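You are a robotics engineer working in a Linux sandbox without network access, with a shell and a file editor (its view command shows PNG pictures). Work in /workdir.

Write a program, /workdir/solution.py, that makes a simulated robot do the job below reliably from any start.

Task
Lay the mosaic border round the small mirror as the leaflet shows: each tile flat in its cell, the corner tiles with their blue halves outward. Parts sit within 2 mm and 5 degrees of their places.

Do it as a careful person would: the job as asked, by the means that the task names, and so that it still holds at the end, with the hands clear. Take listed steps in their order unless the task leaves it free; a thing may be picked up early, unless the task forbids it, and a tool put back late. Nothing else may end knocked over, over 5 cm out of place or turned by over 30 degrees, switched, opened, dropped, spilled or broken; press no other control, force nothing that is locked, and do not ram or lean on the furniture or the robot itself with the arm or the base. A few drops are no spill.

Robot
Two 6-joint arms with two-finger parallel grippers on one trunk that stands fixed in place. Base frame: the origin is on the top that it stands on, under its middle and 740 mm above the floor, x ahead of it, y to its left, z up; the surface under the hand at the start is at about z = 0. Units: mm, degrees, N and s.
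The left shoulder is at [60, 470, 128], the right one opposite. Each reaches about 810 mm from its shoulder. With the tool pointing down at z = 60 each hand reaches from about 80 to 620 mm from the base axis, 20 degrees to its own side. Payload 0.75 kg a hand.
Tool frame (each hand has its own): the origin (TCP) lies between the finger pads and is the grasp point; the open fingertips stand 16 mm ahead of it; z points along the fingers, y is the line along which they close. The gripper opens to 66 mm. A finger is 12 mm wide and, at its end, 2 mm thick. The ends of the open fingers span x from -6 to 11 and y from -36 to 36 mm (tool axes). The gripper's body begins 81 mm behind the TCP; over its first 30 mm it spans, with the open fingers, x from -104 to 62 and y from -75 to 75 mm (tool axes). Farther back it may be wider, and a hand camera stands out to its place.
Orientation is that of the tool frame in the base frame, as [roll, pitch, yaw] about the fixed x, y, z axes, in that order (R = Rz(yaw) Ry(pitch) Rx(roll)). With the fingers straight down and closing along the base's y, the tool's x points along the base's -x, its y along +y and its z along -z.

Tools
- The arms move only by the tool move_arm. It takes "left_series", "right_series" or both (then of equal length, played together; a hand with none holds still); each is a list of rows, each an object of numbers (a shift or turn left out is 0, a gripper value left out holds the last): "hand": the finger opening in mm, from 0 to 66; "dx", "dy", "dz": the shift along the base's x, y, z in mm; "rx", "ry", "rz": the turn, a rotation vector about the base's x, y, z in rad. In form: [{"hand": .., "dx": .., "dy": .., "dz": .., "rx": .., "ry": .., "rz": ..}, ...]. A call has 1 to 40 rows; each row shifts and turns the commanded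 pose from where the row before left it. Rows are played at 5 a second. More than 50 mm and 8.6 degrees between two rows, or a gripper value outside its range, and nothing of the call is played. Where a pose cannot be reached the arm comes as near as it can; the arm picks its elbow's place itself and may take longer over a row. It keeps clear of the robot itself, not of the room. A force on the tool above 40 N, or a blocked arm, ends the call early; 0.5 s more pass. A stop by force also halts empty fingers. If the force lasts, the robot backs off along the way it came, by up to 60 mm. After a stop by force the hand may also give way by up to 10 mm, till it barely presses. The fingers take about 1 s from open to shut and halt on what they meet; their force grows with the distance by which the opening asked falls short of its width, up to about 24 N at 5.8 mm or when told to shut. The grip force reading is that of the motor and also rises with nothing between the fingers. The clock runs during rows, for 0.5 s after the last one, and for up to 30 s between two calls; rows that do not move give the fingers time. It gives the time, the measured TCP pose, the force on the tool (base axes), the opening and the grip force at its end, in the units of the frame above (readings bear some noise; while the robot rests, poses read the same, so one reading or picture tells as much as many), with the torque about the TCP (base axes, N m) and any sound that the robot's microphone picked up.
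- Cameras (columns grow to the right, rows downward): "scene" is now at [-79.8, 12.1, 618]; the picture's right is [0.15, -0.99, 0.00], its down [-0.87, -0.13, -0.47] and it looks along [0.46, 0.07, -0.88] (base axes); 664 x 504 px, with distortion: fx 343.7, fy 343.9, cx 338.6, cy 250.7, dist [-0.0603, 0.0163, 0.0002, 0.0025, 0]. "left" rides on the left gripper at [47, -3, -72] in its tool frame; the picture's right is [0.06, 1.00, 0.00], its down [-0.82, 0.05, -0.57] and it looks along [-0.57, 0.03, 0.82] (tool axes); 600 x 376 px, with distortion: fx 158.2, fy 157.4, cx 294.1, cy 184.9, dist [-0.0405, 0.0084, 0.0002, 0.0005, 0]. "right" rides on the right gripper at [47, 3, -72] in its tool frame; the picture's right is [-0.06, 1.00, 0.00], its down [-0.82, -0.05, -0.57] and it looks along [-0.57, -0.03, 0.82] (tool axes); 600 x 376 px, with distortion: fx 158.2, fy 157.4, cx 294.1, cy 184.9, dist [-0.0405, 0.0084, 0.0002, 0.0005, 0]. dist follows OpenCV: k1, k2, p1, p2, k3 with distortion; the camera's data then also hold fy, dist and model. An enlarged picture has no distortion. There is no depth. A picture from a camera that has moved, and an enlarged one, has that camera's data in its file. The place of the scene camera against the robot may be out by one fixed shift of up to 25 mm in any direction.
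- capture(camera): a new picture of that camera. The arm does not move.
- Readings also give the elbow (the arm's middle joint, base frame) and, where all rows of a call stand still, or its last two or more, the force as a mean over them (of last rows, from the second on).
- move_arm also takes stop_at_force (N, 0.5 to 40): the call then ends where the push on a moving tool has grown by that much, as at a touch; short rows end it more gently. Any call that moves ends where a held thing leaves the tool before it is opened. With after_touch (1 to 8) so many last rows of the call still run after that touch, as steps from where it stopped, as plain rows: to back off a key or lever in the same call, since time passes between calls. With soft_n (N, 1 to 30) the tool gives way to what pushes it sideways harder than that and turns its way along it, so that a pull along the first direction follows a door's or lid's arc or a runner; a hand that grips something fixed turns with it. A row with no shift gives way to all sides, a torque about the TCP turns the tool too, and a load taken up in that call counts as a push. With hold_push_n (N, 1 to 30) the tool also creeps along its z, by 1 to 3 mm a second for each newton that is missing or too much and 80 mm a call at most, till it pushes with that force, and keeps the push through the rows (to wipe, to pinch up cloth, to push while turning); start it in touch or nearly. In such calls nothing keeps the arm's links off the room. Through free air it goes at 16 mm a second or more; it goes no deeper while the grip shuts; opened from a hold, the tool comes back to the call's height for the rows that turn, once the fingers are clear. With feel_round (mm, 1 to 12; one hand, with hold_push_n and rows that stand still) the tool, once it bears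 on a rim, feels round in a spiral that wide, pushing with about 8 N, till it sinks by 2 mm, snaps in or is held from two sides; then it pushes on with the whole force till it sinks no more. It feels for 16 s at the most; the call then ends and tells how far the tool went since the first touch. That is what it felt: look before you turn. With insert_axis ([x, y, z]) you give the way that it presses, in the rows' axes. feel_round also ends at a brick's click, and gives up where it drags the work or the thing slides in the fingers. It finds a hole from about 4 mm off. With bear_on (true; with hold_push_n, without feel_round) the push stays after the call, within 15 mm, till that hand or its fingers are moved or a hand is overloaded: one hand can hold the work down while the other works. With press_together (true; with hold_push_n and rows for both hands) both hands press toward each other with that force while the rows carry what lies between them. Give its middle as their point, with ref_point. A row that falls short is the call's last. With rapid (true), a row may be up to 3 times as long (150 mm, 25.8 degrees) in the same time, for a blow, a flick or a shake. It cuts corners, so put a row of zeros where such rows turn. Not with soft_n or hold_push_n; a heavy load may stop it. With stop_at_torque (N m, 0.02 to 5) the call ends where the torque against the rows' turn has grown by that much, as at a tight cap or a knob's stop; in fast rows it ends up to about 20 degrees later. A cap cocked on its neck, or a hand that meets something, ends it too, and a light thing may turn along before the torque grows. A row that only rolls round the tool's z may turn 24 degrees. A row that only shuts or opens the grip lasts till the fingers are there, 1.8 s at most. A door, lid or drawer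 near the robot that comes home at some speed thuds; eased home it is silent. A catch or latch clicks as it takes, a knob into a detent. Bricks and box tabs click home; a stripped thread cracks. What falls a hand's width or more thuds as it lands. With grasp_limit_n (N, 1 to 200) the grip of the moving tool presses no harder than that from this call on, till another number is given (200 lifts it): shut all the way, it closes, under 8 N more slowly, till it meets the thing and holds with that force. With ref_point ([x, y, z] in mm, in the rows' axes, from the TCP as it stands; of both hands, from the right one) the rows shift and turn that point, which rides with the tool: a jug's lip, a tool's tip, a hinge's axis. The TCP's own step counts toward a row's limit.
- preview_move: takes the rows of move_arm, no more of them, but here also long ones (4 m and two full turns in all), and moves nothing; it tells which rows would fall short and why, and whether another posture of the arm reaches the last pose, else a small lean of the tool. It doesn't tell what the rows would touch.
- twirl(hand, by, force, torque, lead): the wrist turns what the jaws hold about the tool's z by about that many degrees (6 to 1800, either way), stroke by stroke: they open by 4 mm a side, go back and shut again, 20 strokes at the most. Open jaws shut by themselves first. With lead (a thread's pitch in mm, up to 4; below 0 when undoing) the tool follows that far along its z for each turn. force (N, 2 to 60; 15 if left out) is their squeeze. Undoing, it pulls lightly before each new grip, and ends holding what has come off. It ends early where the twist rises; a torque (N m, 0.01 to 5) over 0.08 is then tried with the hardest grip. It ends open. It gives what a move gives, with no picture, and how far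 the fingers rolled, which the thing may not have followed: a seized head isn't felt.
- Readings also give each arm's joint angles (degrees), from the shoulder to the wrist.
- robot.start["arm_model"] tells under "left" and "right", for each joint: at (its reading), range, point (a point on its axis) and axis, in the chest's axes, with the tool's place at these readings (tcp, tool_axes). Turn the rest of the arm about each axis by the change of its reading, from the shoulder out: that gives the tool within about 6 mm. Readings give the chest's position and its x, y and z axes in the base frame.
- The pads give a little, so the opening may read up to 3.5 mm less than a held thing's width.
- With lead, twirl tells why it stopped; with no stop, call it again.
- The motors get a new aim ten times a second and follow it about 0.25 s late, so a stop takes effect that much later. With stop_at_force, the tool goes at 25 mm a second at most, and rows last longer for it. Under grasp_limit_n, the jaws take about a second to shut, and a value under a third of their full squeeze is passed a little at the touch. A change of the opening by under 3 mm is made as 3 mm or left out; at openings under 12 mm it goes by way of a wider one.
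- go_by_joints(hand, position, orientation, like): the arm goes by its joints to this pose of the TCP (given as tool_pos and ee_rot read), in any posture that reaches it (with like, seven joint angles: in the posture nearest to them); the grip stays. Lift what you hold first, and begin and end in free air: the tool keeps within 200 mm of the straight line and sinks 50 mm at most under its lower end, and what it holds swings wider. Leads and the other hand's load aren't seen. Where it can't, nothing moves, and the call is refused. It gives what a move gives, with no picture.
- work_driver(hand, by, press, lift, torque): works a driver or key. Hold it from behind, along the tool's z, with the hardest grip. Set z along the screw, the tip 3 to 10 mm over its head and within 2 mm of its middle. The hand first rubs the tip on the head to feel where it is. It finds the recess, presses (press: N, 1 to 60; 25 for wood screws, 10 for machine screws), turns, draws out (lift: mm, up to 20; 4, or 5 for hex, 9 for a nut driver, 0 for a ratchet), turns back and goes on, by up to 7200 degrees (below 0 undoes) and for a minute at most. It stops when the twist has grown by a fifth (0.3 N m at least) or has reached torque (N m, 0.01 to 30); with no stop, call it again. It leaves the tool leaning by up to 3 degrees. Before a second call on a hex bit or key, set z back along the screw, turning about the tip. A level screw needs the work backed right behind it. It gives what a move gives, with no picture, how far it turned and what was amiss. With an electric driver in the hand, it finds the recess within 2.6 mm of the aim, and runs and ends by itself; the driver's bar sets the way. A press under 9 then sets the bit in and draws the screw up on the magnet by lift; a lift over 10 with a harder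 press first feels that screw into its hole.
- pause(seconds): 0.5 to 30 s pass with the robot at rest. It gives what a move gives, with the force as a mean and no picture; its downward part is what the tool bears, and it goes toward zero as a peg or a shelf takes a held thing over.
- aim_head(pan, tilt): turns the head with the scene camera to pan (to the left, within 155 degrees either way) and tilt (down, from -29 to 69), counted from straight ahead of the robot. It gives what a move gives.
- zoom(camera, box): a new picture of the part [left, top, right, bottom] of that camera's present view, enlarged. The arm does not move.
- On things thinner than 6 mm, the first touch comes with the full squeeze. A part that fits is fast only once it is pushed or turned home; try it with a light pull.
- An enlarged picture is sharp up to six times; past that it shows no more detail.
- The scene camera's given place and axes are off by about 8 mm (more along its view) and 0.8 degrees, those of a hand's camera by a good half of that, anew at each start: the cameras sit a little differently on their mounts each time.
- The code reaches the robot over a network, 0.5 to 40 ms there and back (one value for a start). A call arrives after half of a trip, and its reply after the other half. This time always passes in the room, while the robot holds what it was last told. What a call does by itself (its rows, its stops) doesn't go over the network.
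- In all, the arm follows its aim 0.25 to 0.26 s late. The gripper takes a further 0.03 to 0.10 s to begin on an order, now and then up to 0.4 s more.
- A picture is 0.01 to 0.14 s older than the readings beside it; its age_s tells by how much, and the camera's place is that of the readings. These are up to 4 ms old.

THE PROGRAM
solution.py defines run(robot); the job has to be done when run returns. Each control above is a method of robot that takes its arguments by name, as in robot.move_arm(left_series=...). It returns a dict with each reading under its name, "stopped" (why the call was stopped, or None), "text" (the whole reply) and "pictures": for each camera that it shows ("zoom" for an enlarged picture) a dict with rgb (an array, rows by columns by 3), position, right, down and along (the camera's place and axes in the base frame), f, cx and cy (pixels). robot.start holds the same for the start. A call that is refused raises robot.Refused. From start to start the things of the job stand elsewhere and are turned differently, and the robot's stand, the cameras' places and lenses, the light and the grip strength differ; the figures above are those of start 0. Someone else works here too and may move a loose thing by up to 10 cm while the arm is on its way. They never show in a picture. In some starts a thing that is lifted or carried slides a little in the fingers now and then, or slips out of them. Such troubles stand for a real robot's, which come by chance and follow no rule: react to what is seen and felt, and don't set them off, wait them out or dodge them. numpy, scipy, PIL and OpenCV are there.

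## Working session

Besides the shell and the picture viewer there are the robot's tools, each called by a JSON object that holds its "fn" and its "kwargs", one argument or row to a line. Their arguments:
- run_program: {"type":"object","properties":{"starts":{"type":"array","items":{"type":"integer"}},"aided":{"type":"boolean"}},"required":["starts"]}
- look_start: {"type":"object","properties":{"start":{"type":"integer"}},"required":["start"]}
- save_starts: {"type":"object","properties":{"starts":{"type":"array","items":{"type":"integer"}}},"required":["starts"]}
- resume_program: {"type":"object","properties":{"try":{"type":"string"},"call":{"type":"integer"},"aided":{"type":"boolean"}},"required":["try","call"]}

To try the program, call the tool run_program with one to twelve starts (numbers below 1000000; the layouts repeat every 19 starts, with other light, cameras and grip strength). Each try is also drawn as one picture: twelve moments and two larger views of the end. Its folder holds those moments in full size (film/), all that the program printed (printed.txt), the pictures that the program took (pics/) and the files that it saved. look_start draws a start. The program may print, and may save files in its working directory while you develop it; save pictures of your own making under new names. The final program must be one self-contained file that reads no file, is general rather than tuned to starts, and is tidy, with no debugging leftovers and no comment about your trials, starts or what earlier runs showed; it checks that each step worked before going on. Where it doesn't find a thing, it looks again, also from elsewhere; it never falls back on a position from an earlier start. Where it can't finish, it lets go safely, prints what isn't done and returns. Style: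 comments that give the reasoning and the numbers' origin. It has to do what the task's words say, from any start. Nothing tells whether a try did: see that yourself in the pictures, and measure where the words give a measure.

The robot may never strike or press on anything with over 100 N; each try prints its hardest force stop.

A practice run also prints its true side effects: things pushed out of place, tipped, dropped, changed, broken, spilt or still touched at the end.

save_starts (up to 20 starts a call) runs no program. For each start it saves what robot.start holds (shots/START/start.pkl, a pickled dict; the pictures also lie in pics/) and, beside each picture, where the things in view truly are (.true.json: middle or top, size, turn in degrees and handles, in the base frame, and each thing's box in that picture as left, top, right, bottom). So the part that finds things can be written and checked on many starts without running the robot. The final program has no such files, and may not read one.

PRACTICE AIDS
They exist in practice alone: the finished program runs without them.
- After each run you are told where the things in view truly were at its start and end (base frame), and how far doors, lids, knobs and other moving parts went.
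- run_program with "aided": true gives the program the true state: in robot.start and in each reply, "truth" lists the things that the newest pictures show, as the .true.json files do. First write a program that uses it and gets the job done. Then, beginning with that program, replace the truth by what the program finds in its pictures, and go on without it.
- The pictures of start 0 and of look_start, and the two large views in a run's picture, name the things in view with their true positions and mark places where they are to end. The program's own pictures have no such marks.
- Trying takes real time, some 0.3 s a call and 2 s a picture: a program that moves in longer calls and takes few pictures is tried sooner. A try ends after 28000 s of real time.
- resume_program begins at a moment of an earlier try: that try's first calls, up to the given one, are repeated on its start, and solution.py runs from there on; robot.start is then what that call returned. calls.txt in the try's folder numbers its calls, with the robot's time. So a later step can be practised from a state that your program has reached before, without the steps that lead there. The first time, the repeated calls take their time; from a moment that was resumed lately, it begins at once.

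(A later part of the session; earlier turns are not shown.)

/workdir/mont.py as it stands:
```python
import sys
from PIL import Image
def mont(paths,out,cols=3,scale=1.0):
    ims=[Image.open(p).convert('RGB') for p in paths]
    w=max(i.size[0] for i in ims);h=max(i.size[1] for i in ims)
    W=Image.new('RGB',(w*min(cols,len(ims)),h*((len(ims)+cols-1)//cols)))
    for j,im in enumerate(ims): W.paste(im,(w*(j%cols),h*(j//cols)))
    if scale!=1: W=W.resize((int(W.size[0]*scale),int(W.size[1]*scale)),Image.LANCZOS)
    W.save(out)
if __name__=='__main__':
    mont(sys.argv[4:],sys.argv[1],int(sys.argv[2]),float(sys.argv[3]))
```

```bash
cd /workdir; ls runs/004_start0/pics/*.png | xargs -n1 basename | tr '\n' ' '; sed -n '2,8p;19,35p' runs/004_start0/printed.txt; grep -E '^d[xy]' runs/004_start0/printed.txt | cut -d']' -f1,3 | awk 'NR%2==0'; python3 mont.py /tmp/a.png 3 1 $(ls runs/004_start0/pics/*.png | tail -n +4)
```

```text
000_left.png 000_right.png 000_scene.png 003_left.png 004_zoom.png 006_left.png 007_zoom.png 008_zoom.png 009_zoom.png 010_zoom.png 011_zoom.png 012_zoom.png 015_left.png 016_zoom.png 018_left.png 019_zoom.png 021_left.png 022_zoom.png left_tool_pos: [300.9, 61.6, 118.8]
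left_ee_rot: [179.5, -0.2, 179.7]
left_ft_force: [0.9, -1.4, 2.7]
left_wrist_torque: [0.1, 0.06, -0.01]
left_opening: 65.9
left_finger_force: 0.0
left_joint angles: [59.5, 25.2, 0.0, 75.5, 0.0, 79.8, 59.2]
chest axes: [[1.0, 0.0, 0.0], [0.0, 1.0, 0.0], [0.0, 0.0, 1.0]]
head pan, tilt: [8.6, 62.0]
[299.0, 74.9, 59.2] [179.5, -0.2, 179.8]
1.89 times; it has an f, cx and cy of its own
5.53 times; it has an f, cx and cy of its own
5.75 times; it has an f, cx and cy of its own
5.93 times; it has an f, cx and cy of its own
5.88 times; it has an f, cx and cy of its own
5.86 times; it has an f, cx and cy of its own
45.1 0.1
28.2 0.1
0.0 18.3
dx 1 [298.8, 76.3, 54.8] [179.3, -0.5, -180.0] [58.7, 26.4, 0.0, 86.3, 0.1, 68.1, 58.7] [-3.5, 4.9, 0.1]
dx 1 [299.7, 76.8, 54.7] [179.3, -0.5, -180.0] [58.6, 26.4, 0.0, 86.3, 0.1, 68.1, 58.5] [-2.1, 5.0, 0.6]
dx 1 [300.7, 77.3, 54.7] [179.3, -0.5, -180.0] [58.5, 26.4, 0.0, 86.3, 0.1, 68.2, 58.4] [-3.1, 5.2, 0.9]
dx 1 [301.2, 77.2, 53.8] [179.2, -0.6, -180.0] [58.4, 26.6, 0.0, 86.2, 0.1, 68.2, 58.3] [-4.6, 6.4, -0.5]
dx 1 [301.6, 77.4, 54.2] [179.2, -0.6, -180.0] [58.3, 26.6, 0.0, 86.0, 0.1, 68.3, 58.3] [-3.6, 6.4, 0.5]
dx 1 [299.7, 76.8, 54.7] [58.6, 26.4, 0.0, 86.3, 0.1, 68.1, 58.5
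dx 1 [301.2, 77.2, 53.8] [58.4, 26.6, 0.0, 86.2, 0.1, 68.2, 58.3
dx 1 [303.4, 77.7, 54.5] [58.1, 26.7, 0.0, 85.8, 0.1, 68.5, 58.1
dx 1 [304.6, 77.3, 54.1] [58.0, 27.0, 0.0, 85.5, 0.1, 68.6, 58.0
dx -1 [304.7, 77.1, 54.0] [58.0, 27.0, 0.0, 85.5, 0.1, 68.6, 58.0
dx -1 [304.1, 77.0, 53.2] [58.1, 27.0, 0.0, 85.6, 0.1, 68.4, 58.1
dx -1 [302.0, 76.8, 51.4] [58.4, 27.0, 0.0, 86.0, 0.1, 68.1, 58.3
dx -1 [299.6, 77.2, 50.1] [58.6, 27.0, 0.0, 86.3, 0.1, 68.0, 58.5
dx -1 [298.4, 77.5, 48.9] [58.7, 27.0, 0.0, 86.5, 0.1, 68.0, 58.6
dx -1 [295.9, 78.3, 47.3] [58.9, 27.0, 0.0, 86.9, 0.1, 67.9, 58.8
dx -1 [294.2, 78.2, 46.1] [59.1, 27.0, 0.0, 87.2, 0.1, 67.7, 59.1
dx -1 [292.2, 78.5, 45.2] [59.3, 26.9, 0.0, 87.4, 0.1, 67.6, 59.3
dx 1 [291.8, 78.1, 45.5] [59.4, 26.9, 0.0, 87.5, 0.1, 67.6, 59.3
dx 1 [292.4, 78.5, 45.4] [59.2, 26.9, 0.0, 87.4, 0.1, 67.6, 59.3
dx 1 [294.3, 78.1, 46.6] [59.1, 26.9, 0.0, 87.2, 0.1, 67.6, 59.1
dx 1 [296.1, 78.0, 47.7] [58.9, 26.9, 0.0, 87.0, 0.1, 67.7, 58.9
dy 1 [297.7, 79.1, 47.9] [58.7, 26.9, 0.0, 87.0, 0.1, 67.7, 58.7
dy 1 [297.1, 79.9, 46.9] [58.7, 26.8, 0.0, 87.2, 0.1, 67.7, 58.7
dy 1 [297.3, 81.6, 45.6] [58.5, 26.8, 0.0, 87.5, 0.1, 67.6, 58.5
dy 1 [296.7, 83.9, 43.5] [58.4, 26.7, 0.0, 88.2, 0.1, 67.2, 58.4
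dy -1 [296.8, 84.1, 43.6] [58.4, 26.7, 0.0, 88.2, 0.1, 67.2, 58.4
dy -1 [297.2, 83.5, 44.3] [58.4, 26.6, 0.0, 88.1, 0.1, 67.3, 58.4
dy -1 [298.2, 81.6, 46.7] [58.4, 26.6, 0.0, 87.6, 0.1, 67.4, 58.4
dy -1 [298.1, 79.7, 48.9] [58.6, 26.6, 0.0, 87.2, 0.1, 67.6, 58.5
dy -1 [298.8, 77.5, 51.3] [58.6, 26.6, 0.0, 86.7, 0.1, 67.9, 58.5
dy -1 [299.2, 74.5, 54.7] [58.8, 26.6, 0.0, 86.0, 0.1, 68.2, 58.7
dy -1 [299.1, 72.9, 54.2] [58.9, 26.9, 0.0, 85.6, 0.1, 68.2, 58.8
dy -1 [299.5, 70.6, 54.4] [59.0, 27.2, 0.0, 84.9, 0.1, 68.6, 59.0
dy 1 [299.6, 70.5, 54.4] [59.0, 27.3, 0.0, 84.9, 0.1, 68.6, 59.0
dy 1 [298.8, 71.9, 53.1] [59.0, 27.3, 0.0, 85.2, 0.1, 68.5, 59.0
dy 1 [297.9, 74.1, 50.0] [59.0, 27.3, 0.0, 85.8, 0.1, 68.3, 58.9
dy 1 [298.1, 76.1, 48.2] [58.8, 27.3, 0.0, 86.2, 0.1, 68.1, 58.8
```

View /tmp/a.png

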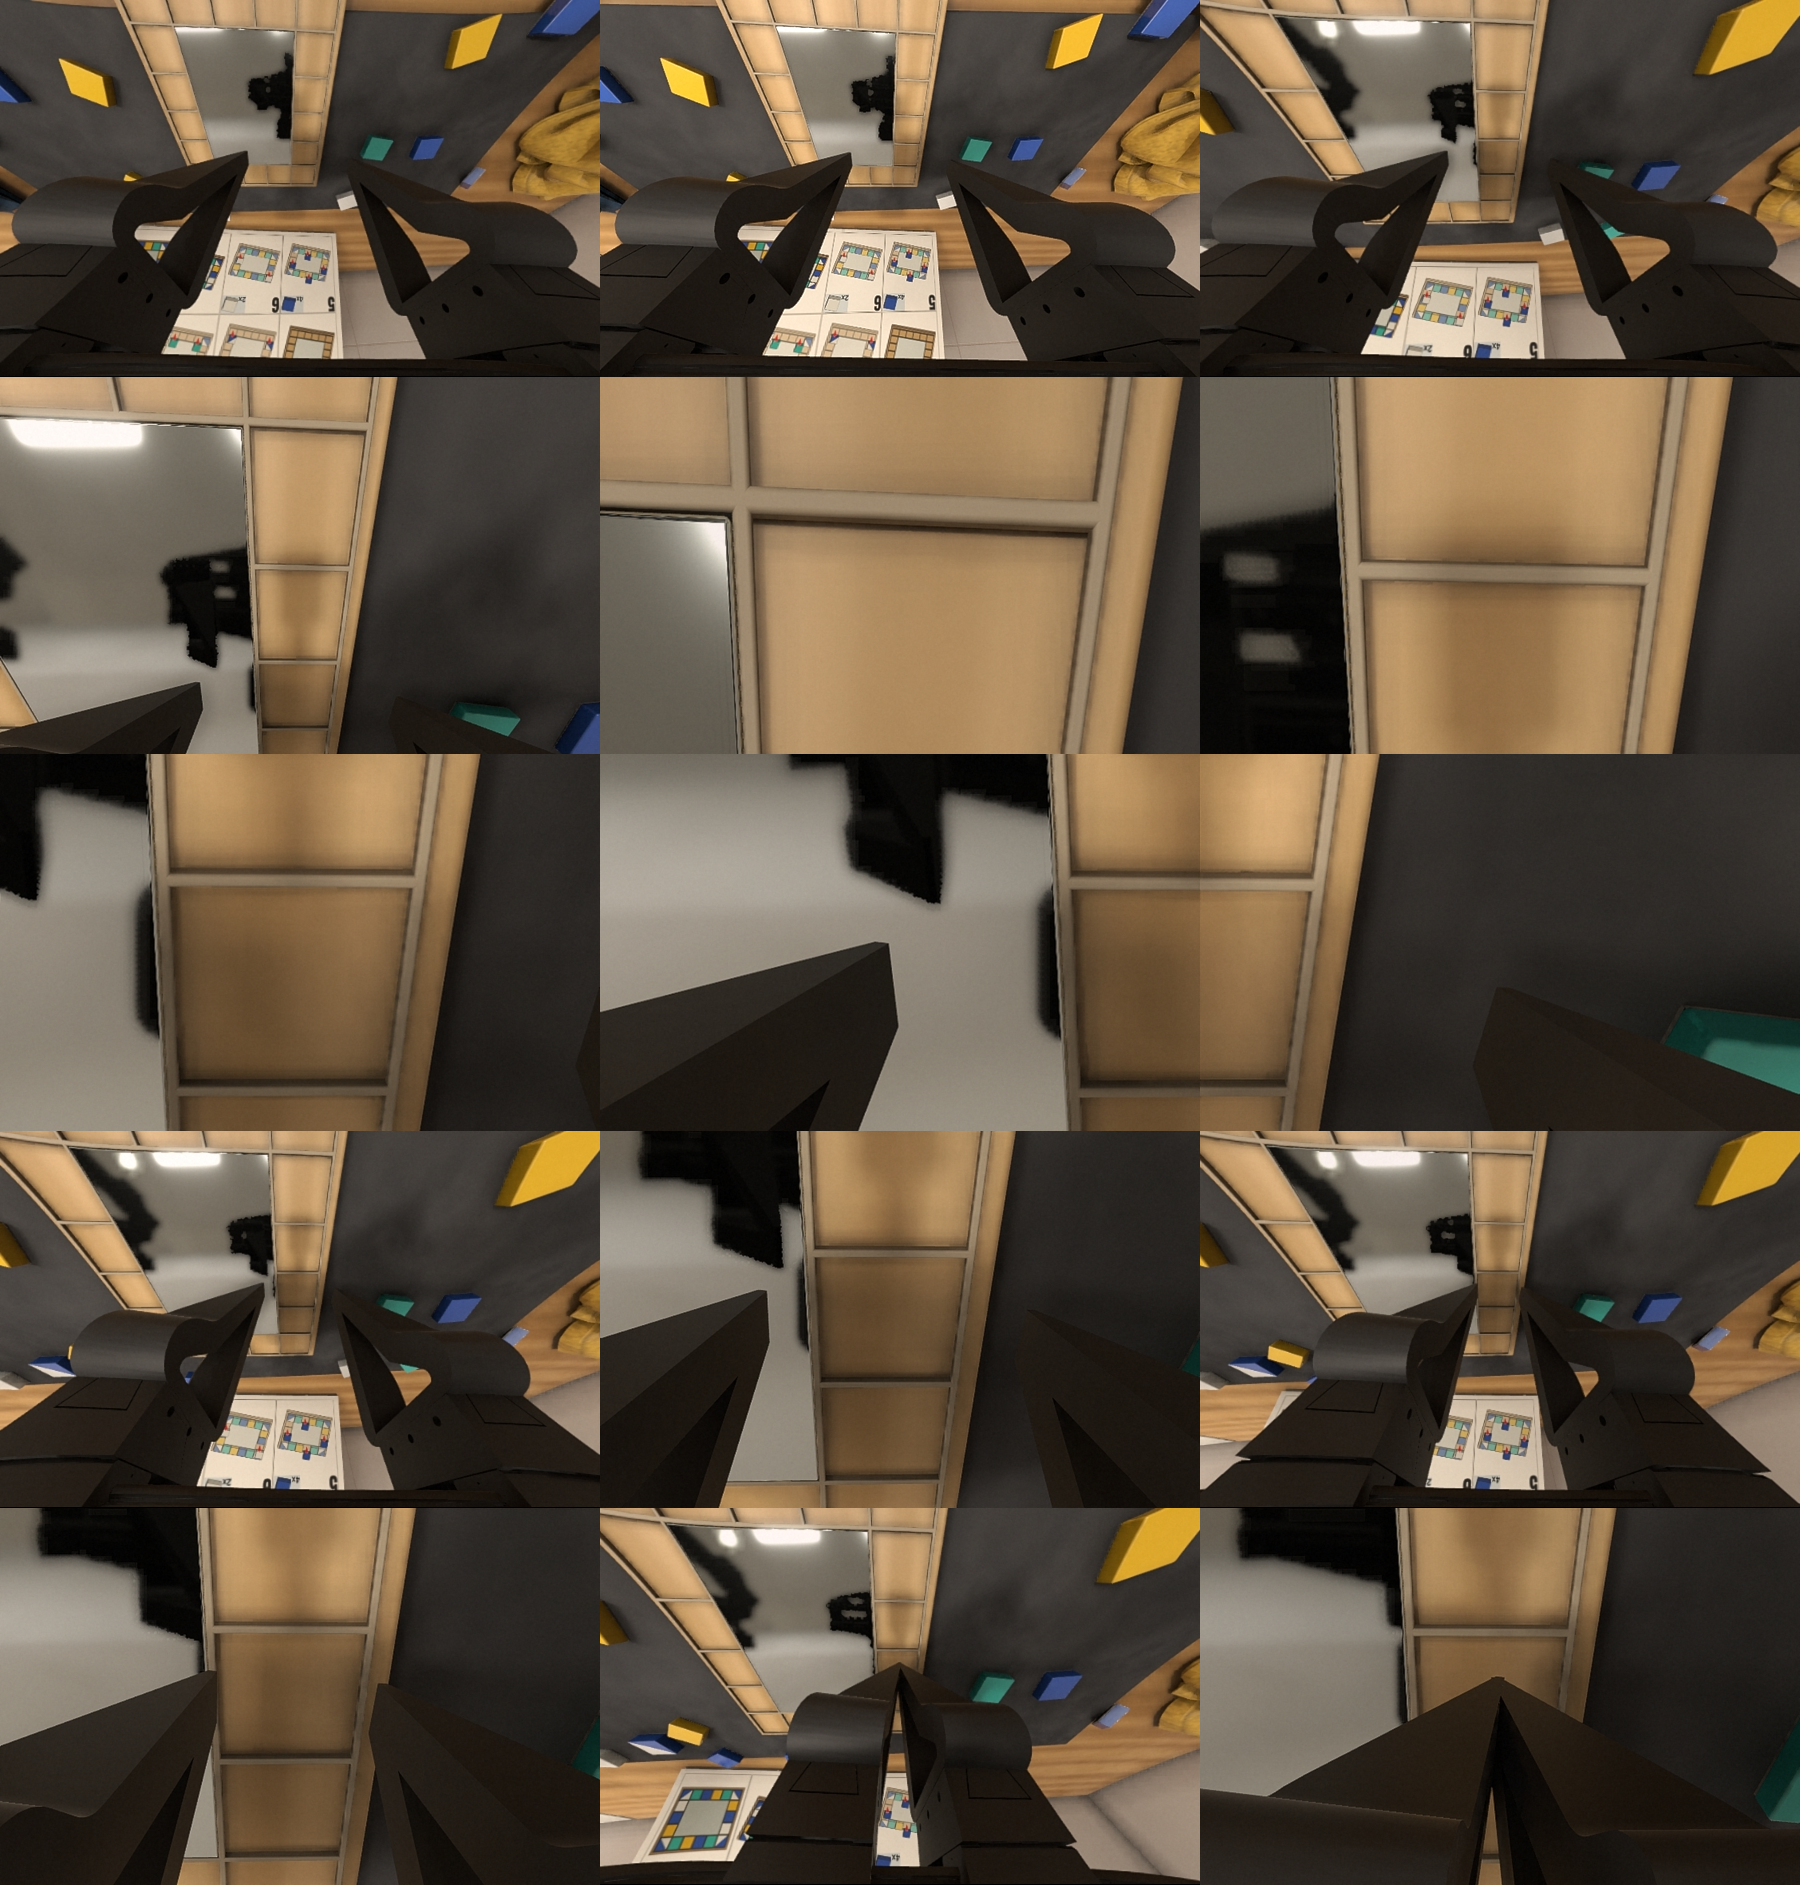

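```bash
cd /workdir; cat > kin.py <<'EOF'
import numpy as np
from scipy.spatial.transform import Rotation as Ro
J6=[0,1,3,4,5,6]
def pose(p,R):
    T=np.eye(4);T[:3,:3]=R;T[:3,3]=p;return T
def read_pose(r,h):
    return pose(r[h+'_tool_pos'],Ro.from_euler('xyz',r[h+'_ee_rot'],degrees=True).as_matrix())
class Kin:
    def __init__(s,start,h):
        m=start['arm_model'][h]
        s.at=np.radians(np.array(m['at'])[J6]); s.pt=np.array(m['point'])[J6]+[0,0,128.]; ax=np.array(m['axis'])[J6]; s.ax=ax/np.linalg.norm(ax,axis=1)[:,None]
        s.T0=pose(np.array(m['tcp'])+[0,0,128.],Ro.from_matrix(np.array(m['tool_axes']).T).as_matrix())
        s.range=np.radians(np.array(m['range'])[J6])
    def fk(s,q,jac=False):
        T=np.eye(4);A=[];P=[]
        for i in range(6):
            A.append(T[:3,:3]@s.ax[i]);P.append(T[:3,:3]@s.pt[i]+T[:3,3])
            R=Ro.from_rotvec(s.ax[i]*(q[i]-s.at[i])).as_matrix()
            T=T@pose(s.pt[i]-R@s.pt[i],R)
        T=T@s.T0
        if not jac: return T
        A=np.array(A);P=np.array(P)
        return T,np.vstack([np.cross(A,T[:3,3]-P).T,A.T])
    def ik(s,T,q):
        q=np.array(q,float)
        for _ in range(50):
            F,J=s.fk(q,True)
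            e=np.r_[T[:3,3]-F[:3,3],Ro.from_matrix(T[:3,:3]@F[:3,:3].T).as_rotvec()]
            d=np.linalg.solve(J,e); q+=d*min(1,0.3/max(1e-9,abs(d).max()))
            if abs(d).max()<1e-7:break
        return q
EOF
cat > an1.py <<'EOF'
import pickle,numpy as np
from kin import *
import matplotlib; matplotlib.use('Agg'); import matplotlib.pyplot as plt
np.set_printoptions(precision=2,suppress=True,linewidth=200)
L=pickle.load(open('runs/004_start0/log.pkl','rb'))
K=Kin(L[0],'left')
C=None;Q=[];QC=[]
for d in L:
    if 'left_tool_pos' not in d: continue
    qr=np.radians(np.array(d['left_joint angles'])[J6])
    q=K.ik(read_pose(d,'left'),qr)
    if d['tag']=='go': C=pose([300,75,60],Ro.from_euler('xyz',[180,0,180],degrees=True).as_matrix())
    if d['tag']=='step': C[:3,3]+=np.eye(3)['xyz'.index(d['ax'][1])]*d['s']
    if C is None: continue
    qc=K.ik(C,qr)
    if d['tag']!='step':print(d['tag'],d['clock'],d['left_tool_pos'],np.degrees(q-qr),np.degrees(q-qc))
    Q.append(q);QC.append(qc)
Q=np.degrees(Q)[1:];QC=np.degrees(QC)[1:]
f,a=plt.subplots(2,3,figsize=(16,8))
for j in range(6):
    a.flat[j].plot(QC[:,j],'.-');a.flat[j].plot(Q[:,j],'.-')
plt.tight_layout();plt.savefig('/tmp/a.png',dpi=80)
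EOF
python3 an1.py
```

```text
Traceback (most recent call last):
  File "/workdir/an1.py", line 3, in <module>
    import matplotlib; matplotlib.use('Agg'); import matplotlib.pyplot as plt
    ^^^^^^^^^^^^^^^^^
ModuleNotFoundError: No module named 'matplotlib'
```

```bash
cd /workdir; pip list 2>/dev/null | head -40; cat > plot.py <<'EOF'
import numpy as np, cv2
COL=[(200,80,0),(0,120,255),(0,160,0),(0,0,220),(160,0,160),(90,90,90),(160,160,0),(0,0,0)]
def panel(series,w=520,h=330,title='',lines=True):
    im=np.full((h,w,3),255,np.uint8)
    S=[(np.arange(len(s)),np.asarray(s,float)) if not isinstance(s,tuple) else (np.asarray(s[0],float),np.asarray(s[1],float)) for s in series]
    xs=np.concatenate([s[0] for s in S]);ys=np.concatenate([s[1] for s in S])
    x0,x1,y0,y1=np.nanmin(xs),np.nanmax(xs),np.nanmin(ys),np.nanmax(ys)
    if y1==y0:y1+=1
    if x1==x0:x1+=1
    X=lambda x:(50+(x-x0)/(x1-x0)*(w-60)).astype(int); Y=lambda y:(h-20-(y-y0)/(y1-y0)*(h-40)).astype(int)
    for v in np.linspace(y0,y1,5):
        y=int(Y(np.array(v)));cv2.line(im,(50,y),(w-10,y),(225,225,225));cv2.putText(im,'%.4g'%v,(0,y+4),0,0.38,(0,0,0))
    for v in np.linspace(x0,x1,5):
        x=int(X(np.array(v)));cv2.line(im,(x,20),(x,h-20),(225,225,225));cv2.putText(im,'%.4g'%v,(x-20,h-5),0,0.38,(0,0,0))
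    for k,(x,y) in enumerate(S):
        ok=np.isfinite(y);p=np.c_[X(x[ok]),Y(y[ok])].astype(np.int32)
        if lines:cv2.polylines(im,[p],False,COL[k%8],1,cv2.LINE_AA)
        for a in p:cv2.circle(im,tuple(int(v) for v in a),2,COL[k%8],-1)
    cv2.putText(im,title,(60,14),0,0.5,(0,0,0))
    return im
def grid(ps,cols,out='/tmp/a.png'):
    h=max(p.shape[0] for p in ps);w=max(p.shape[1] for p in ps)
    W=np.zeros((h*((len(ps)+cols-1)//cols),w*min(cols,len(ps)),3),np.uint8)
    for j,p in enumerate(ps): W[h*(j//cols):h*(j//cols)+p.shape[0],w*(j%cols):w*(j%cols)+p.shape[1]]=p
    cv2.imwrite(out,W)
EOF
sed -i 's/^import matplotlib.*/from plot import */; /^f,a=plt/,$d' an1.py; echo "grid([panel([QC[:,j],Q[:,j]],title=str(j)) for j in range(6)],3)" >> an1.py; python3 an1.py
```

```text
go 2.5 [300.9, 61.6, 118.8] [ 0.   -0.07  0.09 -0.05  0.04 -0.04] [  0.78  -0.66 -10.64  -0.09  11.83   0.51]
go 3.4 [299.0, 74.9, 59.2] [-0.03  0.01 -0.03 -0.06  0.08  0.04] [ 0.15  0.31 -0.36 -0.1   0.57 -0.01]
mv 5.1 [298.6, 75.7, 57.2] [-0.01  0.06 -0.1   0.02  0.1  -0.01] [ 0.07  0.37 -0.03  0.09  0.3  -0.17]
mv 6.5 [299.0, 75.8, 56.8] [-0.03  0.08 -0.05  0.03  0.08  0.02] [ 0.06  0.38  0.02 -0.01  0.18 -0.14]
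mv 8.1 [298.7, 75.7, 56.4] [-0.02  0.03 -0.05 -0.08  0.08  0.08] [ 0.06  0.43  0.02  0.09  0.18 -0.18]
mv 10.0 [299.0, 76.0, 55.9] [-0.05 -0.   -0.17 -0.03  0.11  0.07] [0.03 0.51 0.   0.03 0.21 0.11]
```

View /tmp/a.png

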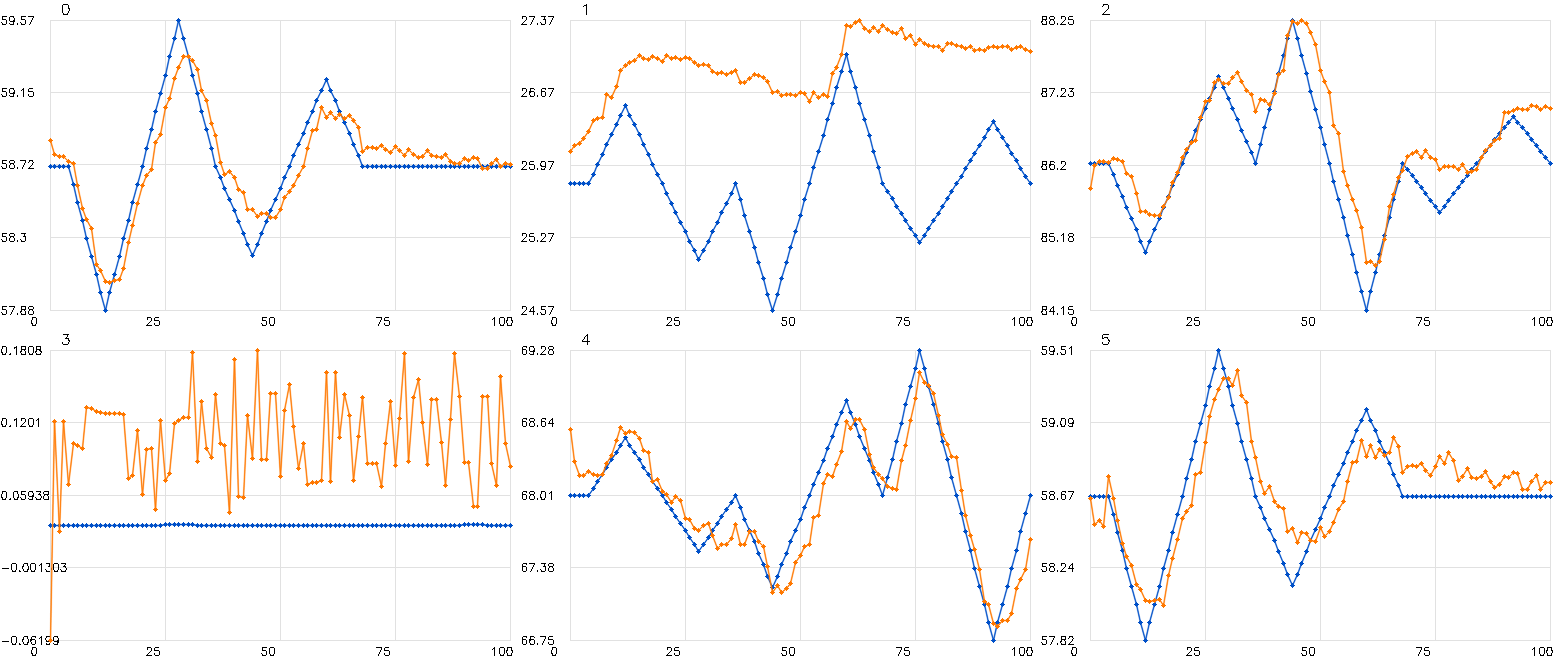

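```bash
cd /workdir; python3 -c "
from PIL import Image
a=Image.open('runs/004_start0/pics/008_zoom.png').crop((0,60,260,220)).resize((1040,640),Image.BICUBIC)
b=Image.open('runs/004_start0/pics/010_zoom.png').crop((340,80,500,240)).resize((640,640),Image.BICUBIC)
W=Image.new('RGB',(1680,640));W.paste(a,(0,0));W.paste(b,(1040,0));W.save('/tmp/a.png')"; cat runs/004_start0/pics/008_zoom.json
```

```text
{"position": [253.0, 71.7, 131.1], "right": [-0.0563, 0.9984, 0.0087], "down": [0.819, 0.0412, 0.5724], "along": [0.5711, 0.0394, -0.82], "f": 875.6, "cx": 266.6, "cy": 1076.5, "age_s": 0.022}
```

View /tmp/a.png

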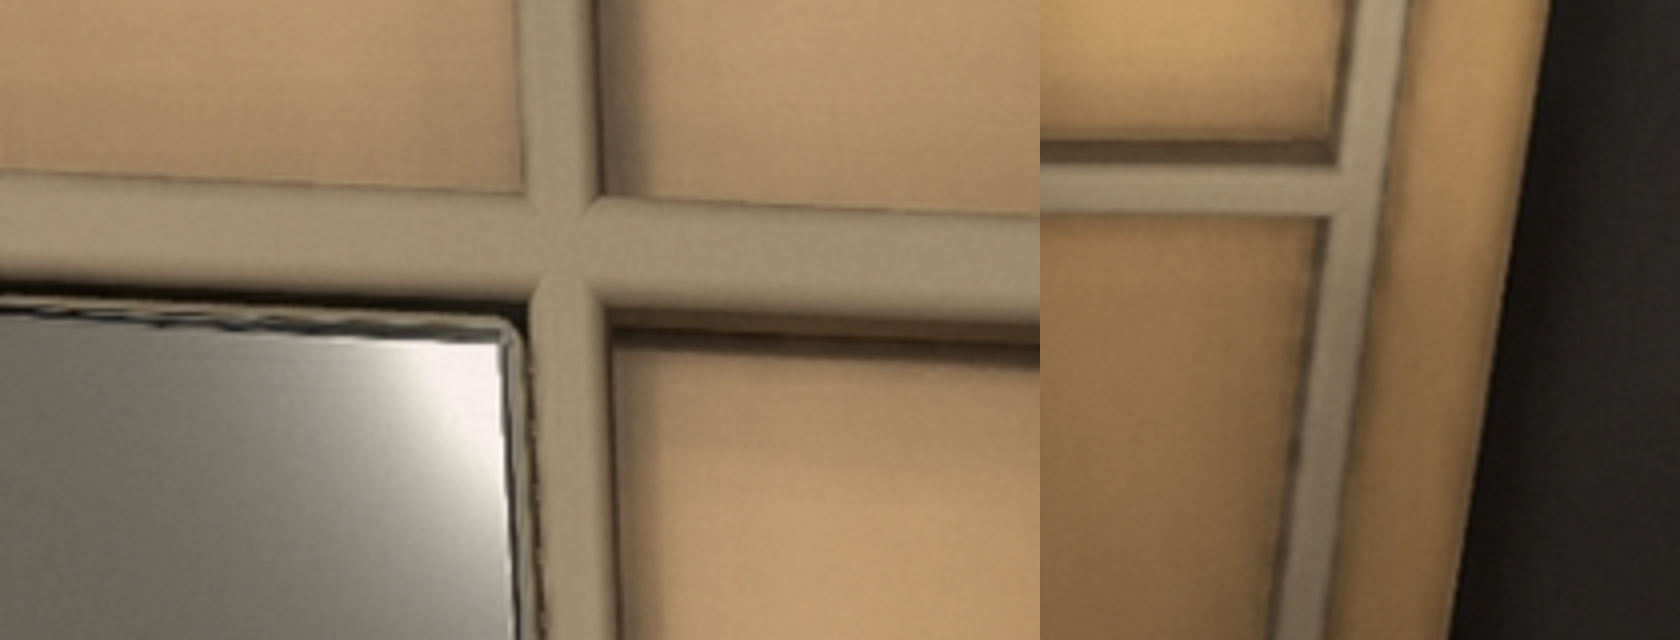

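```bash
cd /workdir; cat > vis0.py <<'EOF'
import numpy as np, cv2, json
from kin import pose, Ro
class View:
    def __init__(s,p):
        s.rgb=np.asarray(p['rgb']); s.f=p['f']; s.fy=p.get('fy',p['f']); s.cx=p['cx']; s.cy=p['cy']; s.dist=np.array(p.get('dist',[0]*5),float)
        R=Ro.from_matrix(np.array([p['right'],p['down'],p['along']]).T).as_matrix()
        s.T=pose(p['position'],R)
        s.K=np.array([[s.f,0,s.cx],[0,s.fy,s.cy],[0,0,1]])
    def px(s,P):
        x=P[...,0]/P[...,2];y=P[...,1]/P[...,2];r=x*x+y*y;k1,k2,p1,p2,_=s.dist
        g=1+k1*r+k2*r*r
        return np.stack([s.f*(x*g+2*p1*x*y+p2*(r+2*x*x))+s.cx,s.fy*(y*g+p1*(r+2*y*y)+2*p2*x*y)+s.cy],-1)
def load(path):
    p=json.load(open(path+'.json'));p['rgb']=cv2.imread(path+'.png')[...,::-1].copy();return View(p)
def tf(T,P): return P@T[:3,:3].T+T[:3,3]
def rect(v,T,x0,x1,y0,y1,s,z=0):
    X,Y=np.meshgrid(np.arange(x0,x1,1/s),np.arange(y0,y1,1/s))
    u=v.px(tf(T,np.stack([X,Y,0*X+z],-1))).astype(np.float32)
    return cv2.remap(v.rgb,u[...,0],u[...,1],cv2.INTER_CUBIC)
EOF
cat > an2.py <<'EOF'
from vis0 import *
from plot import *
from scipy.optimize import least_squares
np.set_printoptions(precision=2,suppress=True,linewidth=200)
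d='runs/004_start0/pics/'
V={k:load(d+k+'_zoom') for k in('007','008','009','010')}
obs=[('008',(140,120),(-62,46.5)),('008',(512,140),(-62,77.5)),('009',(152,190),(-31,46.5)),('009',(453,200),(-31,77.5)),('010',(165,126),(0,46.5)),('010',(422,128),(0,77.5)),('010',(172,334),(31,46.5)),('010',(393,335),(31,77.5)),('007',(119,37),(-62,15.5))]
B=pose([290,13,25],Ro.from_euler('z',-2,degrees=True).as_matrix())
T0=np.linalg.inv(V['008'].T)@B
def mk(x): return T0@pose(x[:3],Ro.from_rotvec(x[3:]).as_matrix())
def res(x): return np.concatenate([V[k].px(tf(mk(x),np.array([*P,0.])))-u for k,u,P in obs])
r=least_squares(res,np.zeros(6));print(r.x[:3],np.degrees(r.x[3:]),r.fun)
T=mk(r.x);print('cam in board',np.linalg.inv(T)[:3,3])
ims=[];ps=[]
for k,x in(('008',-62),('009',-31),('010',0),('010',31)):
    im=rect(V[k],T,x-8,x+8,38,88,14);ims.append(im[...,::-1])
    pr=rect(V[k],T,x-5,x+5,55,70,20).astype(float).mean(0);xs=np.arange(-5,5,.05)[:len(pr)]
    ps.append(panel([(xs,pr[:,c]) for c in range(3)]+[(xs,200*pr[:,2]/pr[:,0])],title=k+str(x),w=420))
for y in (46.5,77.5):
    pr=rect(V['009'],T,-28,-15,y-8,y+8,20).astype(float).mean(1);xs=np.arange(-8,8,.05)[:len(pr)]
    ps.append(panel([(xs,pr[:,c]) for c in range(3)]+[(xs,200*pr[:,2]/pr[:,0])],title='y'+str(y),w=840))
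grid(ps[:4],4,'/tmp/b.png');grid(ps[4:],2,'/tmp/c.png')
cv2.imwrite('/tmp/a.png',np.vstack([cv2.imread('/tmp/b.png'),cv2.imread('/tmp/c.png')]))
EOF
python3 an2.py
```

```text
[ 2.96  3.35 -3.87] [-1.3   4.39  3.72] [ 2.53  0.18 -3.72 -2.99  3.14  2.84  2.9   1.08 -1.45 -1.74 -1.95  0.18  0.45  0.18 -1.87  0.65 -1.71  0.45]
cam in board [-46.82  54.42 107.8 ]
```

View /tmp/a.png

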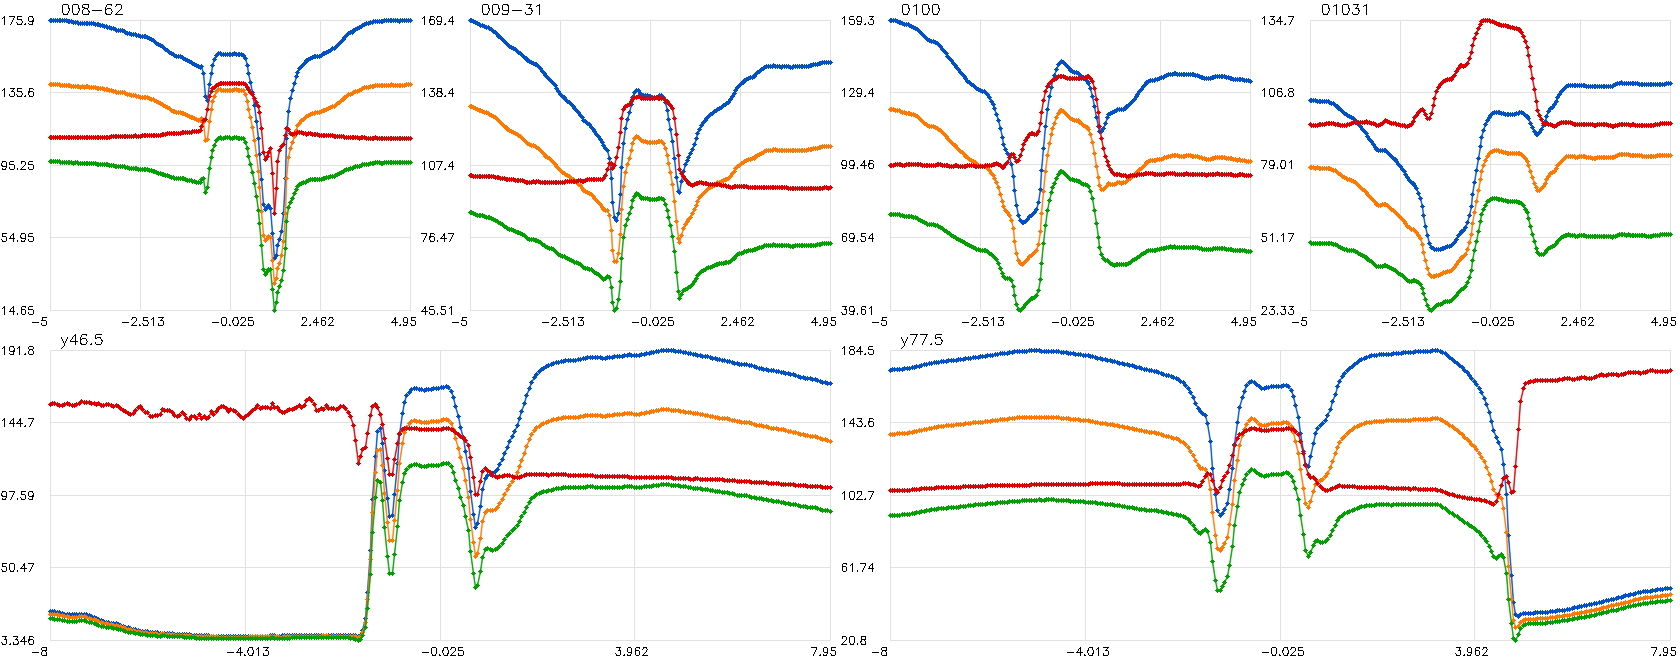

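```bash
cd /workdir; cat > explib.py <<'EOF'
import numpy as np, time, pickle, os
from scipy.spatial.transform import Rotation as Ro
J6=[0,1,3,4,5,6]
def pose(p,R):
    T=np.eye(4);T[:3,:3]=R;T[:3,3]=p;return T
def read_pose(r,h):
    return pose(r[h+'_tool_pos'],Ro.from_euler('xyz',r[h+'_ee_rot'],degrees=True).as_matrix())
def down(x,y,z,yaw=0): return pose([x,y,z],Ro.from_euler('xyz',[180,0,180+yaw],degrees=True).as_matrix())
class Exp:
    def __init__(s,robot):
        s.r=robot;s.log=[];s.cmd={};s.n=0;s.yaw={'left':0,'right':0};s.truth={}
        s.rec('start',robot.start)
        for h,sg in(('left',1),('right',-1)):
            T=down(300,sg*400,240)
            s.rec('go',robot.go_by_joints(hand=h,position=list(T[:3,3]),orientation=[180,0,180]),hand=h); s.cmd[h]=T
    def rec(s,tag,r,**k):
        d={a:b for a,b in r.items() if a not in('text','pictures')}
        d['tag']=tag;d['n']=s.n;s.n+=1; d.update(k); s.log.append(d); 
        for t in r.get('truth') or []: s.truth[(t['name'],tuple(t['centre']))]=t
        if 'left_tool_pos' in r: s.last=r
        return r
    def rows(s,h,Ts,**k):
        rows=[];C=s.cmd[h]
        for T in Ts:
            d=T[:3,3]-C[:3,3];w=Ro.from_matrix(T[:3,:3]@C[:3,:3].T).as_rotvec()
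            rows.append(dict(zip(('dx','dy','dz','rx','ry','rz'),map(float,np.r_[d,w]))));C=T
        if 'hand' in k: rows[0]['hand']=k.pop('hand')
        s.cmd[h]=C
        return s.rec('mv',s.r.move_arm(**{h+'_series':rows}),hand=h,cmd=C.copy(),path=Ts,**k)
    def go(s,h,x,y,z,yaw=0,**k):
        a=np.r_[s.cmd[h][:3,3],s.yaw[h]];b=np.array([x,y,z,yaw],float)
        n=int(max(np.linalg.norm((b-a)[:3])/45,abs(b[3]-a[3])/8.3))+1
        s.yaw[h]=yaw
        return s.rows(h,[down(*(a+(b-a)*(i+1)/n)) for i in range(n)],**k)
    def zoom(s,h,box,**k):
        r=s.r.zoom(camera=h,box=[int(b) for b in box]); s.rec('zoom',r,hand=h,box=box,**k); return r['pictures']['zoom']
    def save(s): pickle.dump(s.log,open('log.pkl','wb'))
EOF
cat explib.py > solution.py; cat >> solution.py <<'EOF'
def run(robot):
    e=Exp(robot); rng=np.random.default_rng(1)
    for h,sg in(('left',1),('right',-1)):
        for x,y in((400,220),(220,220),(220,40),(370,40)):
            e.go(h,x,sg*y,280)
            e.zoom(h,[0,0,600,376],kind='survey')
            e.zoom(h,[150,0,450,188],kind='survey')
        B=[t for t in e.truth.values() if 'board' in t['name']][0]['centre']
        for dx,dy,z,yaw in((0,0,160,0),(-50,50,100,0),(50,50,100,0),(0,50,70,-90),(-40,20,120,-90),(0,30,120,90),(0,0,90,-170*-sg*-1),(-60,-30,70,0),(0,60,60,0)):
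            if abs(yaw)>100: yaw=-sg*170
            p=np.array([B[0]+dx,B[1]+sg*dy]);sh=np.array([60,sg*470]);d=np.linalg.norm(p-sh)
            if d>560:p=sh+(p-sh)*560/d
            e.go(h,*p,z,yaw)
            e.zoom(h,[0,0,600,376],kind='board')
            e.zoom(h,[150,0,450,188],kind='board')
        e.go(h,*p,120,0)
        for t in list(e.truth.values()):
            c=t['centre']
            if 'tile' not in t['name'] or c[1]*sg<0: continue
            yaw=(t['yaw']+45)%90-45
            if c[0]>420: yaw-=sg*90
            e.go(h,c[0],c[1],120,yaw)
            e.zoom(h,[190,20,410,158],kind='tile',tile=t)
            if t['tilt']>5 or rng.random()<0.3:
                e.go(h,c[0],c[1],65,yaw)
                e.zoom(h,[200,55,400,180],kind='tile',tile=t)
                e.go(h,c[0],c[1],120,yaw)
        e.go(h,300,sg*400,240)
    e.save()
EOF
```

```text
(no output)
```

{"fn": "run_program", "kwargs": {
  "starts": [0,18,3,6],
  "aided": true
}}

```text
start 0: the program ran to its end; ended at 107 s after 129 calls; force stops 0; side effects: none; picture: runs/005_start0/film.png
truly, at the start (base frame, mm): small mirror board middle [290.0, 13.0, 17.0], turned -2.0 degrees; two-colour corner tile middle [210.0, 333.0, 13.0], turned -26.0 degrees; two-colour corner tile middle [405.0, -213.0, 16.0], turned -91.0 degrees; two-colour corner tile middle [447.0, -58.0, 16.0], turned -11.0 degrees; two-colour corner tile middle [388.0, 337.0, 14.0], turned 45.0 degrees; teal mosaic tile middle [422.0, 227.0, 16.0], turned -138.0 degrees; yellow mosaic tile middle [235.0, 216.0, 16.0], turned 108.0 degrees; blue mosaic tile middle [441.0, -157.0, 16.0], turned -62.0 degrees; teal mosaic tile middle [206.0, -204.0, 12.0], turned 80.0 degrees; yellow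 mosaic tile middle [384.0, -159.0, 16.0], turned 46.0 degrees; blue mosaic tile middle [216.0, 283.0, 16.0], turned -5.0 degrees; white mosaic tile middle [427.0, 146.0, 16.0], turned 113.0 degrees; teal mosaic tile middle [311.0, -291.0, 16.0], turned -50.0 degrees; yellow mosaic tile middle [265.0, -129.0, 16.0], turned 63.0 degrees; blue mosaic tile middle [335.0, 229.0, 16.0], turned -86.0 degrees; teal mosaic tile middle [335.0, 163.0, 16.0], turned -99.0 degrees
truly, at the end (base frame, mm): small mirror board middle [323.0, 0.0, 17.0], turned 5.0 degrees; two-colour corner tile middle [210.0, 333.0, 13.0], turned -26.0 degrees; two-colour corner tile middle [405.0, -213.0, 16.0], turned -91.0 degrees; two-colour corner tile middle [447.0, -58.0, 16.0], turned -11.0 degrees; two-colour corner tile middle [388.0, 337.0, 14.0], turned 45.0 degrees; teal mosaic tile middle [422.0, 227.0, 16.0], turned -138.0 degrees; yellow mosaic tile middle [235.0, 216.0, 16.0], turned 108.0 degrees; blue mosaic tile middle [441.0, -157.0, 16.0], turned -62.0 degrees; teal mosaic tile middle [206.0, -204.0, 12.0], turned 80.0 degrees; yellow mosaic tile middle [384.0, -159.0, 16.0], turned 46.0 degrees; blue mosaic tile middle [216.0, 283.0, 16.0], turned -5.0 degrees; white mosaic tile middle [427.0, 146.0, 16.0], turned 113.0 degrees; teal mosaic tile middle [311.0, -291.0, 16.0], turned -50.0 degrees; yellow mosaic tile middle [265.0, -129.0, 16.0], turned 63.0 degrees; blue mosaic tile middle [335.0, 229.0, 16.0], turned -86.0 degrees; teal mosaic tile middle [335.0, 163.0, 16.0], turned -99.0 degrees

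start 18: the program ran to its end; ended at 115 s after 126 calls; force stops 0; side effects: none; picture: runs/005_start18/film.png
truly, at the start (base frame, mm): small mirror board middle [197.0, 24.0, 16.0], turned -170.0 degrees; two-colour corner tile middle [248.0, 262.0, 16.0], turned 173.0 degrees; two-colour corner tile middle [382.0, -215.0, 16.0], turned -110.0 degrees; two-colour corner tile middle [427.0, -99.0, 16.0], turned 118.0 degrees; two-colour corner tile middle [361.0, 340.0, 12.0], turned 2.0 degrees; teal mosaic tile middle [414.0, 210.0, 16.0], turned 106.0 degrees; yellow mosaic tile middle [208.0, 318.0, 12.0], turned 95.0 degrees; blue mosaic tile middle [405.0, -147.0, 16.0], turned 172.0 degrees; teal mosaic tile middle [439.0, -242.0, 16.0], turned -1.0 degrees; yellow mosaic tile middle [378.0, 83.0, 16.0], turned -151.0 degrees; blue mosaic tile middle [241.0, 204.0, 16.0], turned 57.0 degrees; white mosaic tile middle [432.0, 49.0, 16.0], turned -115.0 degrees; teal mosaic tile middle [291.0, -220.0, 16.0], turned 136.0 degrees; yellow mosaic tile middle [283.0, -123.0, 16.0], turned 149.0 degrees; blue mosaic tile middle [428.0, -27.0, 16.0], turned 97.0 degrees; teal mosaic tile middle [335.0, 163.0, 16.0], turned -99.0 degrees
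truly, at the end (base frame, mm): small mirror board middle [197.0, 24.0, 16.0], turned -170.0 degrees; two-colour corner tile middle [248.0, 262.0, 16.0], turned 173.0 degrees; two-colour corner tile middle [382.0, -215.0, 16.0], turned -110.0 degrees; two-colour corner tile middle [427.0, -99.0, 16.0], turned 118.0 degrees; two-colour corner tile middle [361.0, 340.0, 12.0], turned 2.0 degrees; teal mosaic tile middle [414.0, 210.0, 16.0], turned 106.0 degrees; yellow mosaic tile middle [208.0, 318.0, 12.0], turned 95.0 degrees; blue mosaic tile middle [405.0, -147.0, 16.0], turned 172.0 degrees; teal mosaic tile middle [439.0, -242.0, 16.0], turned -1.0 degrees; yellow mosaic tile middle [378.0, 83.0, 16.0], turned -151.0 degrees; blue mosaic tile middle [241.0, 204.0, 16.0], turned 57.0 degrees; white mosaic tile middle [432.0, 49.0, 16.0], turned -115.0 degrees; teal mosaic tile middle [291.0, -220.0, 16.0], turned 136.0 degrees; yellow mosaic tile middle [283.0, -123.0, 16.0], turned 149.0 degrees; blue mosaic tile middle [428.0, -27.0, 16.0], turned 97.0 degrees; teal mosaic tile middle [335.0, 163.0, 16.0], turned -99.0 degrees

start 3: the program ran to its end; ended at 112 s after 134 calls; force stops 0; side effects: none; picture: runs/005_start3/film.png
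truly, at the start (base frame, mm): small mirror board middle [335.0, 58.0, 17.0], turned -90.0 degrees; two-colour corner tile middle [381.0, 369.0, 16.0], turned 59.0 degrees; two-colour corner tile middle [405.0, -163.0, 16.0], turned -91.0 degrees; two-colour corner tile middle [335.0, -163.0, 16.0], turned -81.0 degrees; two-colour corner tile middle [209.0, 364.0, 13.0], turned 165.0 degrees; teal mosaic tile middle [412.0, 202.0, 16.0], turned 2.0 degrees; yellow mosaic tile middle [218.0, 286.0, 16.0], turned -56.0 degrees; blue mosaic tile middle [423.0, -73.0, 16.0], turned 126.0 degrees; teal mosaic tile middle [405.0, -229.0, 16.0], turned 86.0 degrees; yellow mosaic tile middle [327.0, 224.0, 16.0], turned -35.0 degrees; blue mosaic tile middle [312.0, 359.0, 16.0], turned 108.0 degrees; white mosaic tile middle [450.0, 264.0, 16.0], turned -1.0 degrees; teal mosaic tile middle [204.0, -245.0, 11.0], turned 103.0 degrees; yellow mosaic tile middle [211.0, 67.0, 14.0], turned 161.0 degrees; blue mosaic tile middle [335.0, 279.0, 16.0], turned -86.0 degrees; yellow mosaic tile middle [210.0, -30.0, 13.0], turned 87.0 degrees
truly, at the end (base frame, mm): small mirror board middle [335.0, 58.0, 17.0], turned -90.0 degrees; two-colour corner tile middle [381.0, 369.0, 16.0], turned 59.0 degrees; two-colour corner tile middle [405.0, -163.0, 16.0], turned -91.0 degrees; two-colour corner tile middle [335.0, -163.0, 16.0], turned -81.0 degrees; two-colour corner tile middle [209.0, 364.0, 13.0], turned 165.0 degrees; teal mosaic tile middle [412.0, 202.0, 16.0], turned 2.0 degrees; yellow mosaic tile middle [218.0, 286.0, 16.0], turned -56.0 degrees; blue mosaic tile middle [423.0, -73.0, 16.0], turned 126.0 degrees; teal mosaic tile middle [405.0, -229.0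, 16.0], turned 86.0 degrees; yellow mosaic tile middle [327.0, 224.0, 16.0], turned -35.0 degrees; blue mosaic tile middle [312.0, 359.0, 16.0], turned 108.0 degrees; teal mosaic tile middle [204.0, -245.0, 11.0], turned 103.0 degrees; yellow mosaic tile middle [211.0, 67.0, 14.0], turned 161.0 degrees; blue mosaic tile middle [335.0, 279.0, 16.0], turned -86.0 degrees; teal mosaic tile middle [138.0, 93.0, 6.0], turned -10.0 degrees; yellow mosaic tile middle [210.0, -30.0, 13.0], turned 87.0 degrees

start 6: the program ran to its end; ended at 108 s after 126 calls; force stops 0; side effects: none; picture: runs/005_start6/film.png
truly, at the start (base frame, mm): small mirror board middle [292.0, -7.0, 17.0], turned 176.0 degrees; two-colour corner tile middle [343.0, 324.0, 16.0], turned -52.0 degrees; two-colour corner tile middle [451.0, -154.0, 16.0], turned -90.0 degrees; two-colour corner tile middle [335.0, -213.0, 16.0], turned -81.0 degrees; two-colour corner tile middle [263.0, 265.0, 16.0], turned -136.0 degrees; teal mosaic tile middle [405.0, 229.0, 16.0], turned 88.0 degrees; yellow mosaic tile middle [225.0, 327.0, 16.0], turned 167.0 degrees; blue mosaic tile middle [405.0, -147.0, 16.0], turned 172.0 degrees; teal mosaic tile middle [446.0, -274.0, 16.0], turned 107.0 degrees; yellow mosaic tile middle [262.0, 145.0, 16.0], turned 42.0 degrees; blue mosaic tile middle [453.0, 341.0, 12.0], turned 100.0 degrees; white mosaic tile middle [418.0, 159.0, 16.0], turned 23.0 degrees; teal mosaic tile middle [216.0, -177.0, 16.0], turned 54.0 degrees; yellow mosaic tile middle [204.0, 124.0, 12.0], turned 128.0 degrees; blue mosaic tile middle [355.0, 232.0, 16.0], turned 31.0 degrees; teal mosaic tile middle [335.0, 163.0, 16.0], turned -99.0 degrees
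truly, at the end (base frame, mm): small mirror board middle [315.0, -5.0, 17.0], turned 174.0 degrees; two-colour corner tile middle [343.0, 324.0, 16.0], turned -52.0 degrees; two-colour corner tile middle [451.0, -154.0, 16.0], turned -90.0 degrees; two-colour corner tile middle [335.0, -213.0, 16.0], turned -81.0 degrees; two-colour corner tile middle [263.0, 265.0, 16.0], turned -136.0 degrees; teal mosaic tile middle [405.0, 229.0, 16.0], turned 88.0 degrees; yellow mosaic tile middle [225.0, 327.0, 16.0], turned 167.0 degrees; blue mosaic tile middle [405.0, -147.0, 16.0], turned 172.0 degrees; teal mosaic tile middle [446.0, -274.0, 16.0], turned 107.0 degrees; yellow mosaic tile middle [262.0, 145.0, 16.0], turned 42.0 degrees; blue mosaic tile middle [453.0, 341.0, 12.0], turned 100.0 degrees; white mosaic tile middle [418.0, 159.0, 16.0], turned 23.0 degrees; teal mosaic tile middle [216.0, -177.0, 16.0], turned 54.0 degrees; yellow mosaic tile middle [204.0, 124.0, 12.0], turned 128.0 degrees; blue mosaic tile middle [355.0, 232.0, 16.0], turned 31.0 degrees; teal mosaic tile middle [335.0, 163.0, 16.0], turned -99.0 degrees
```

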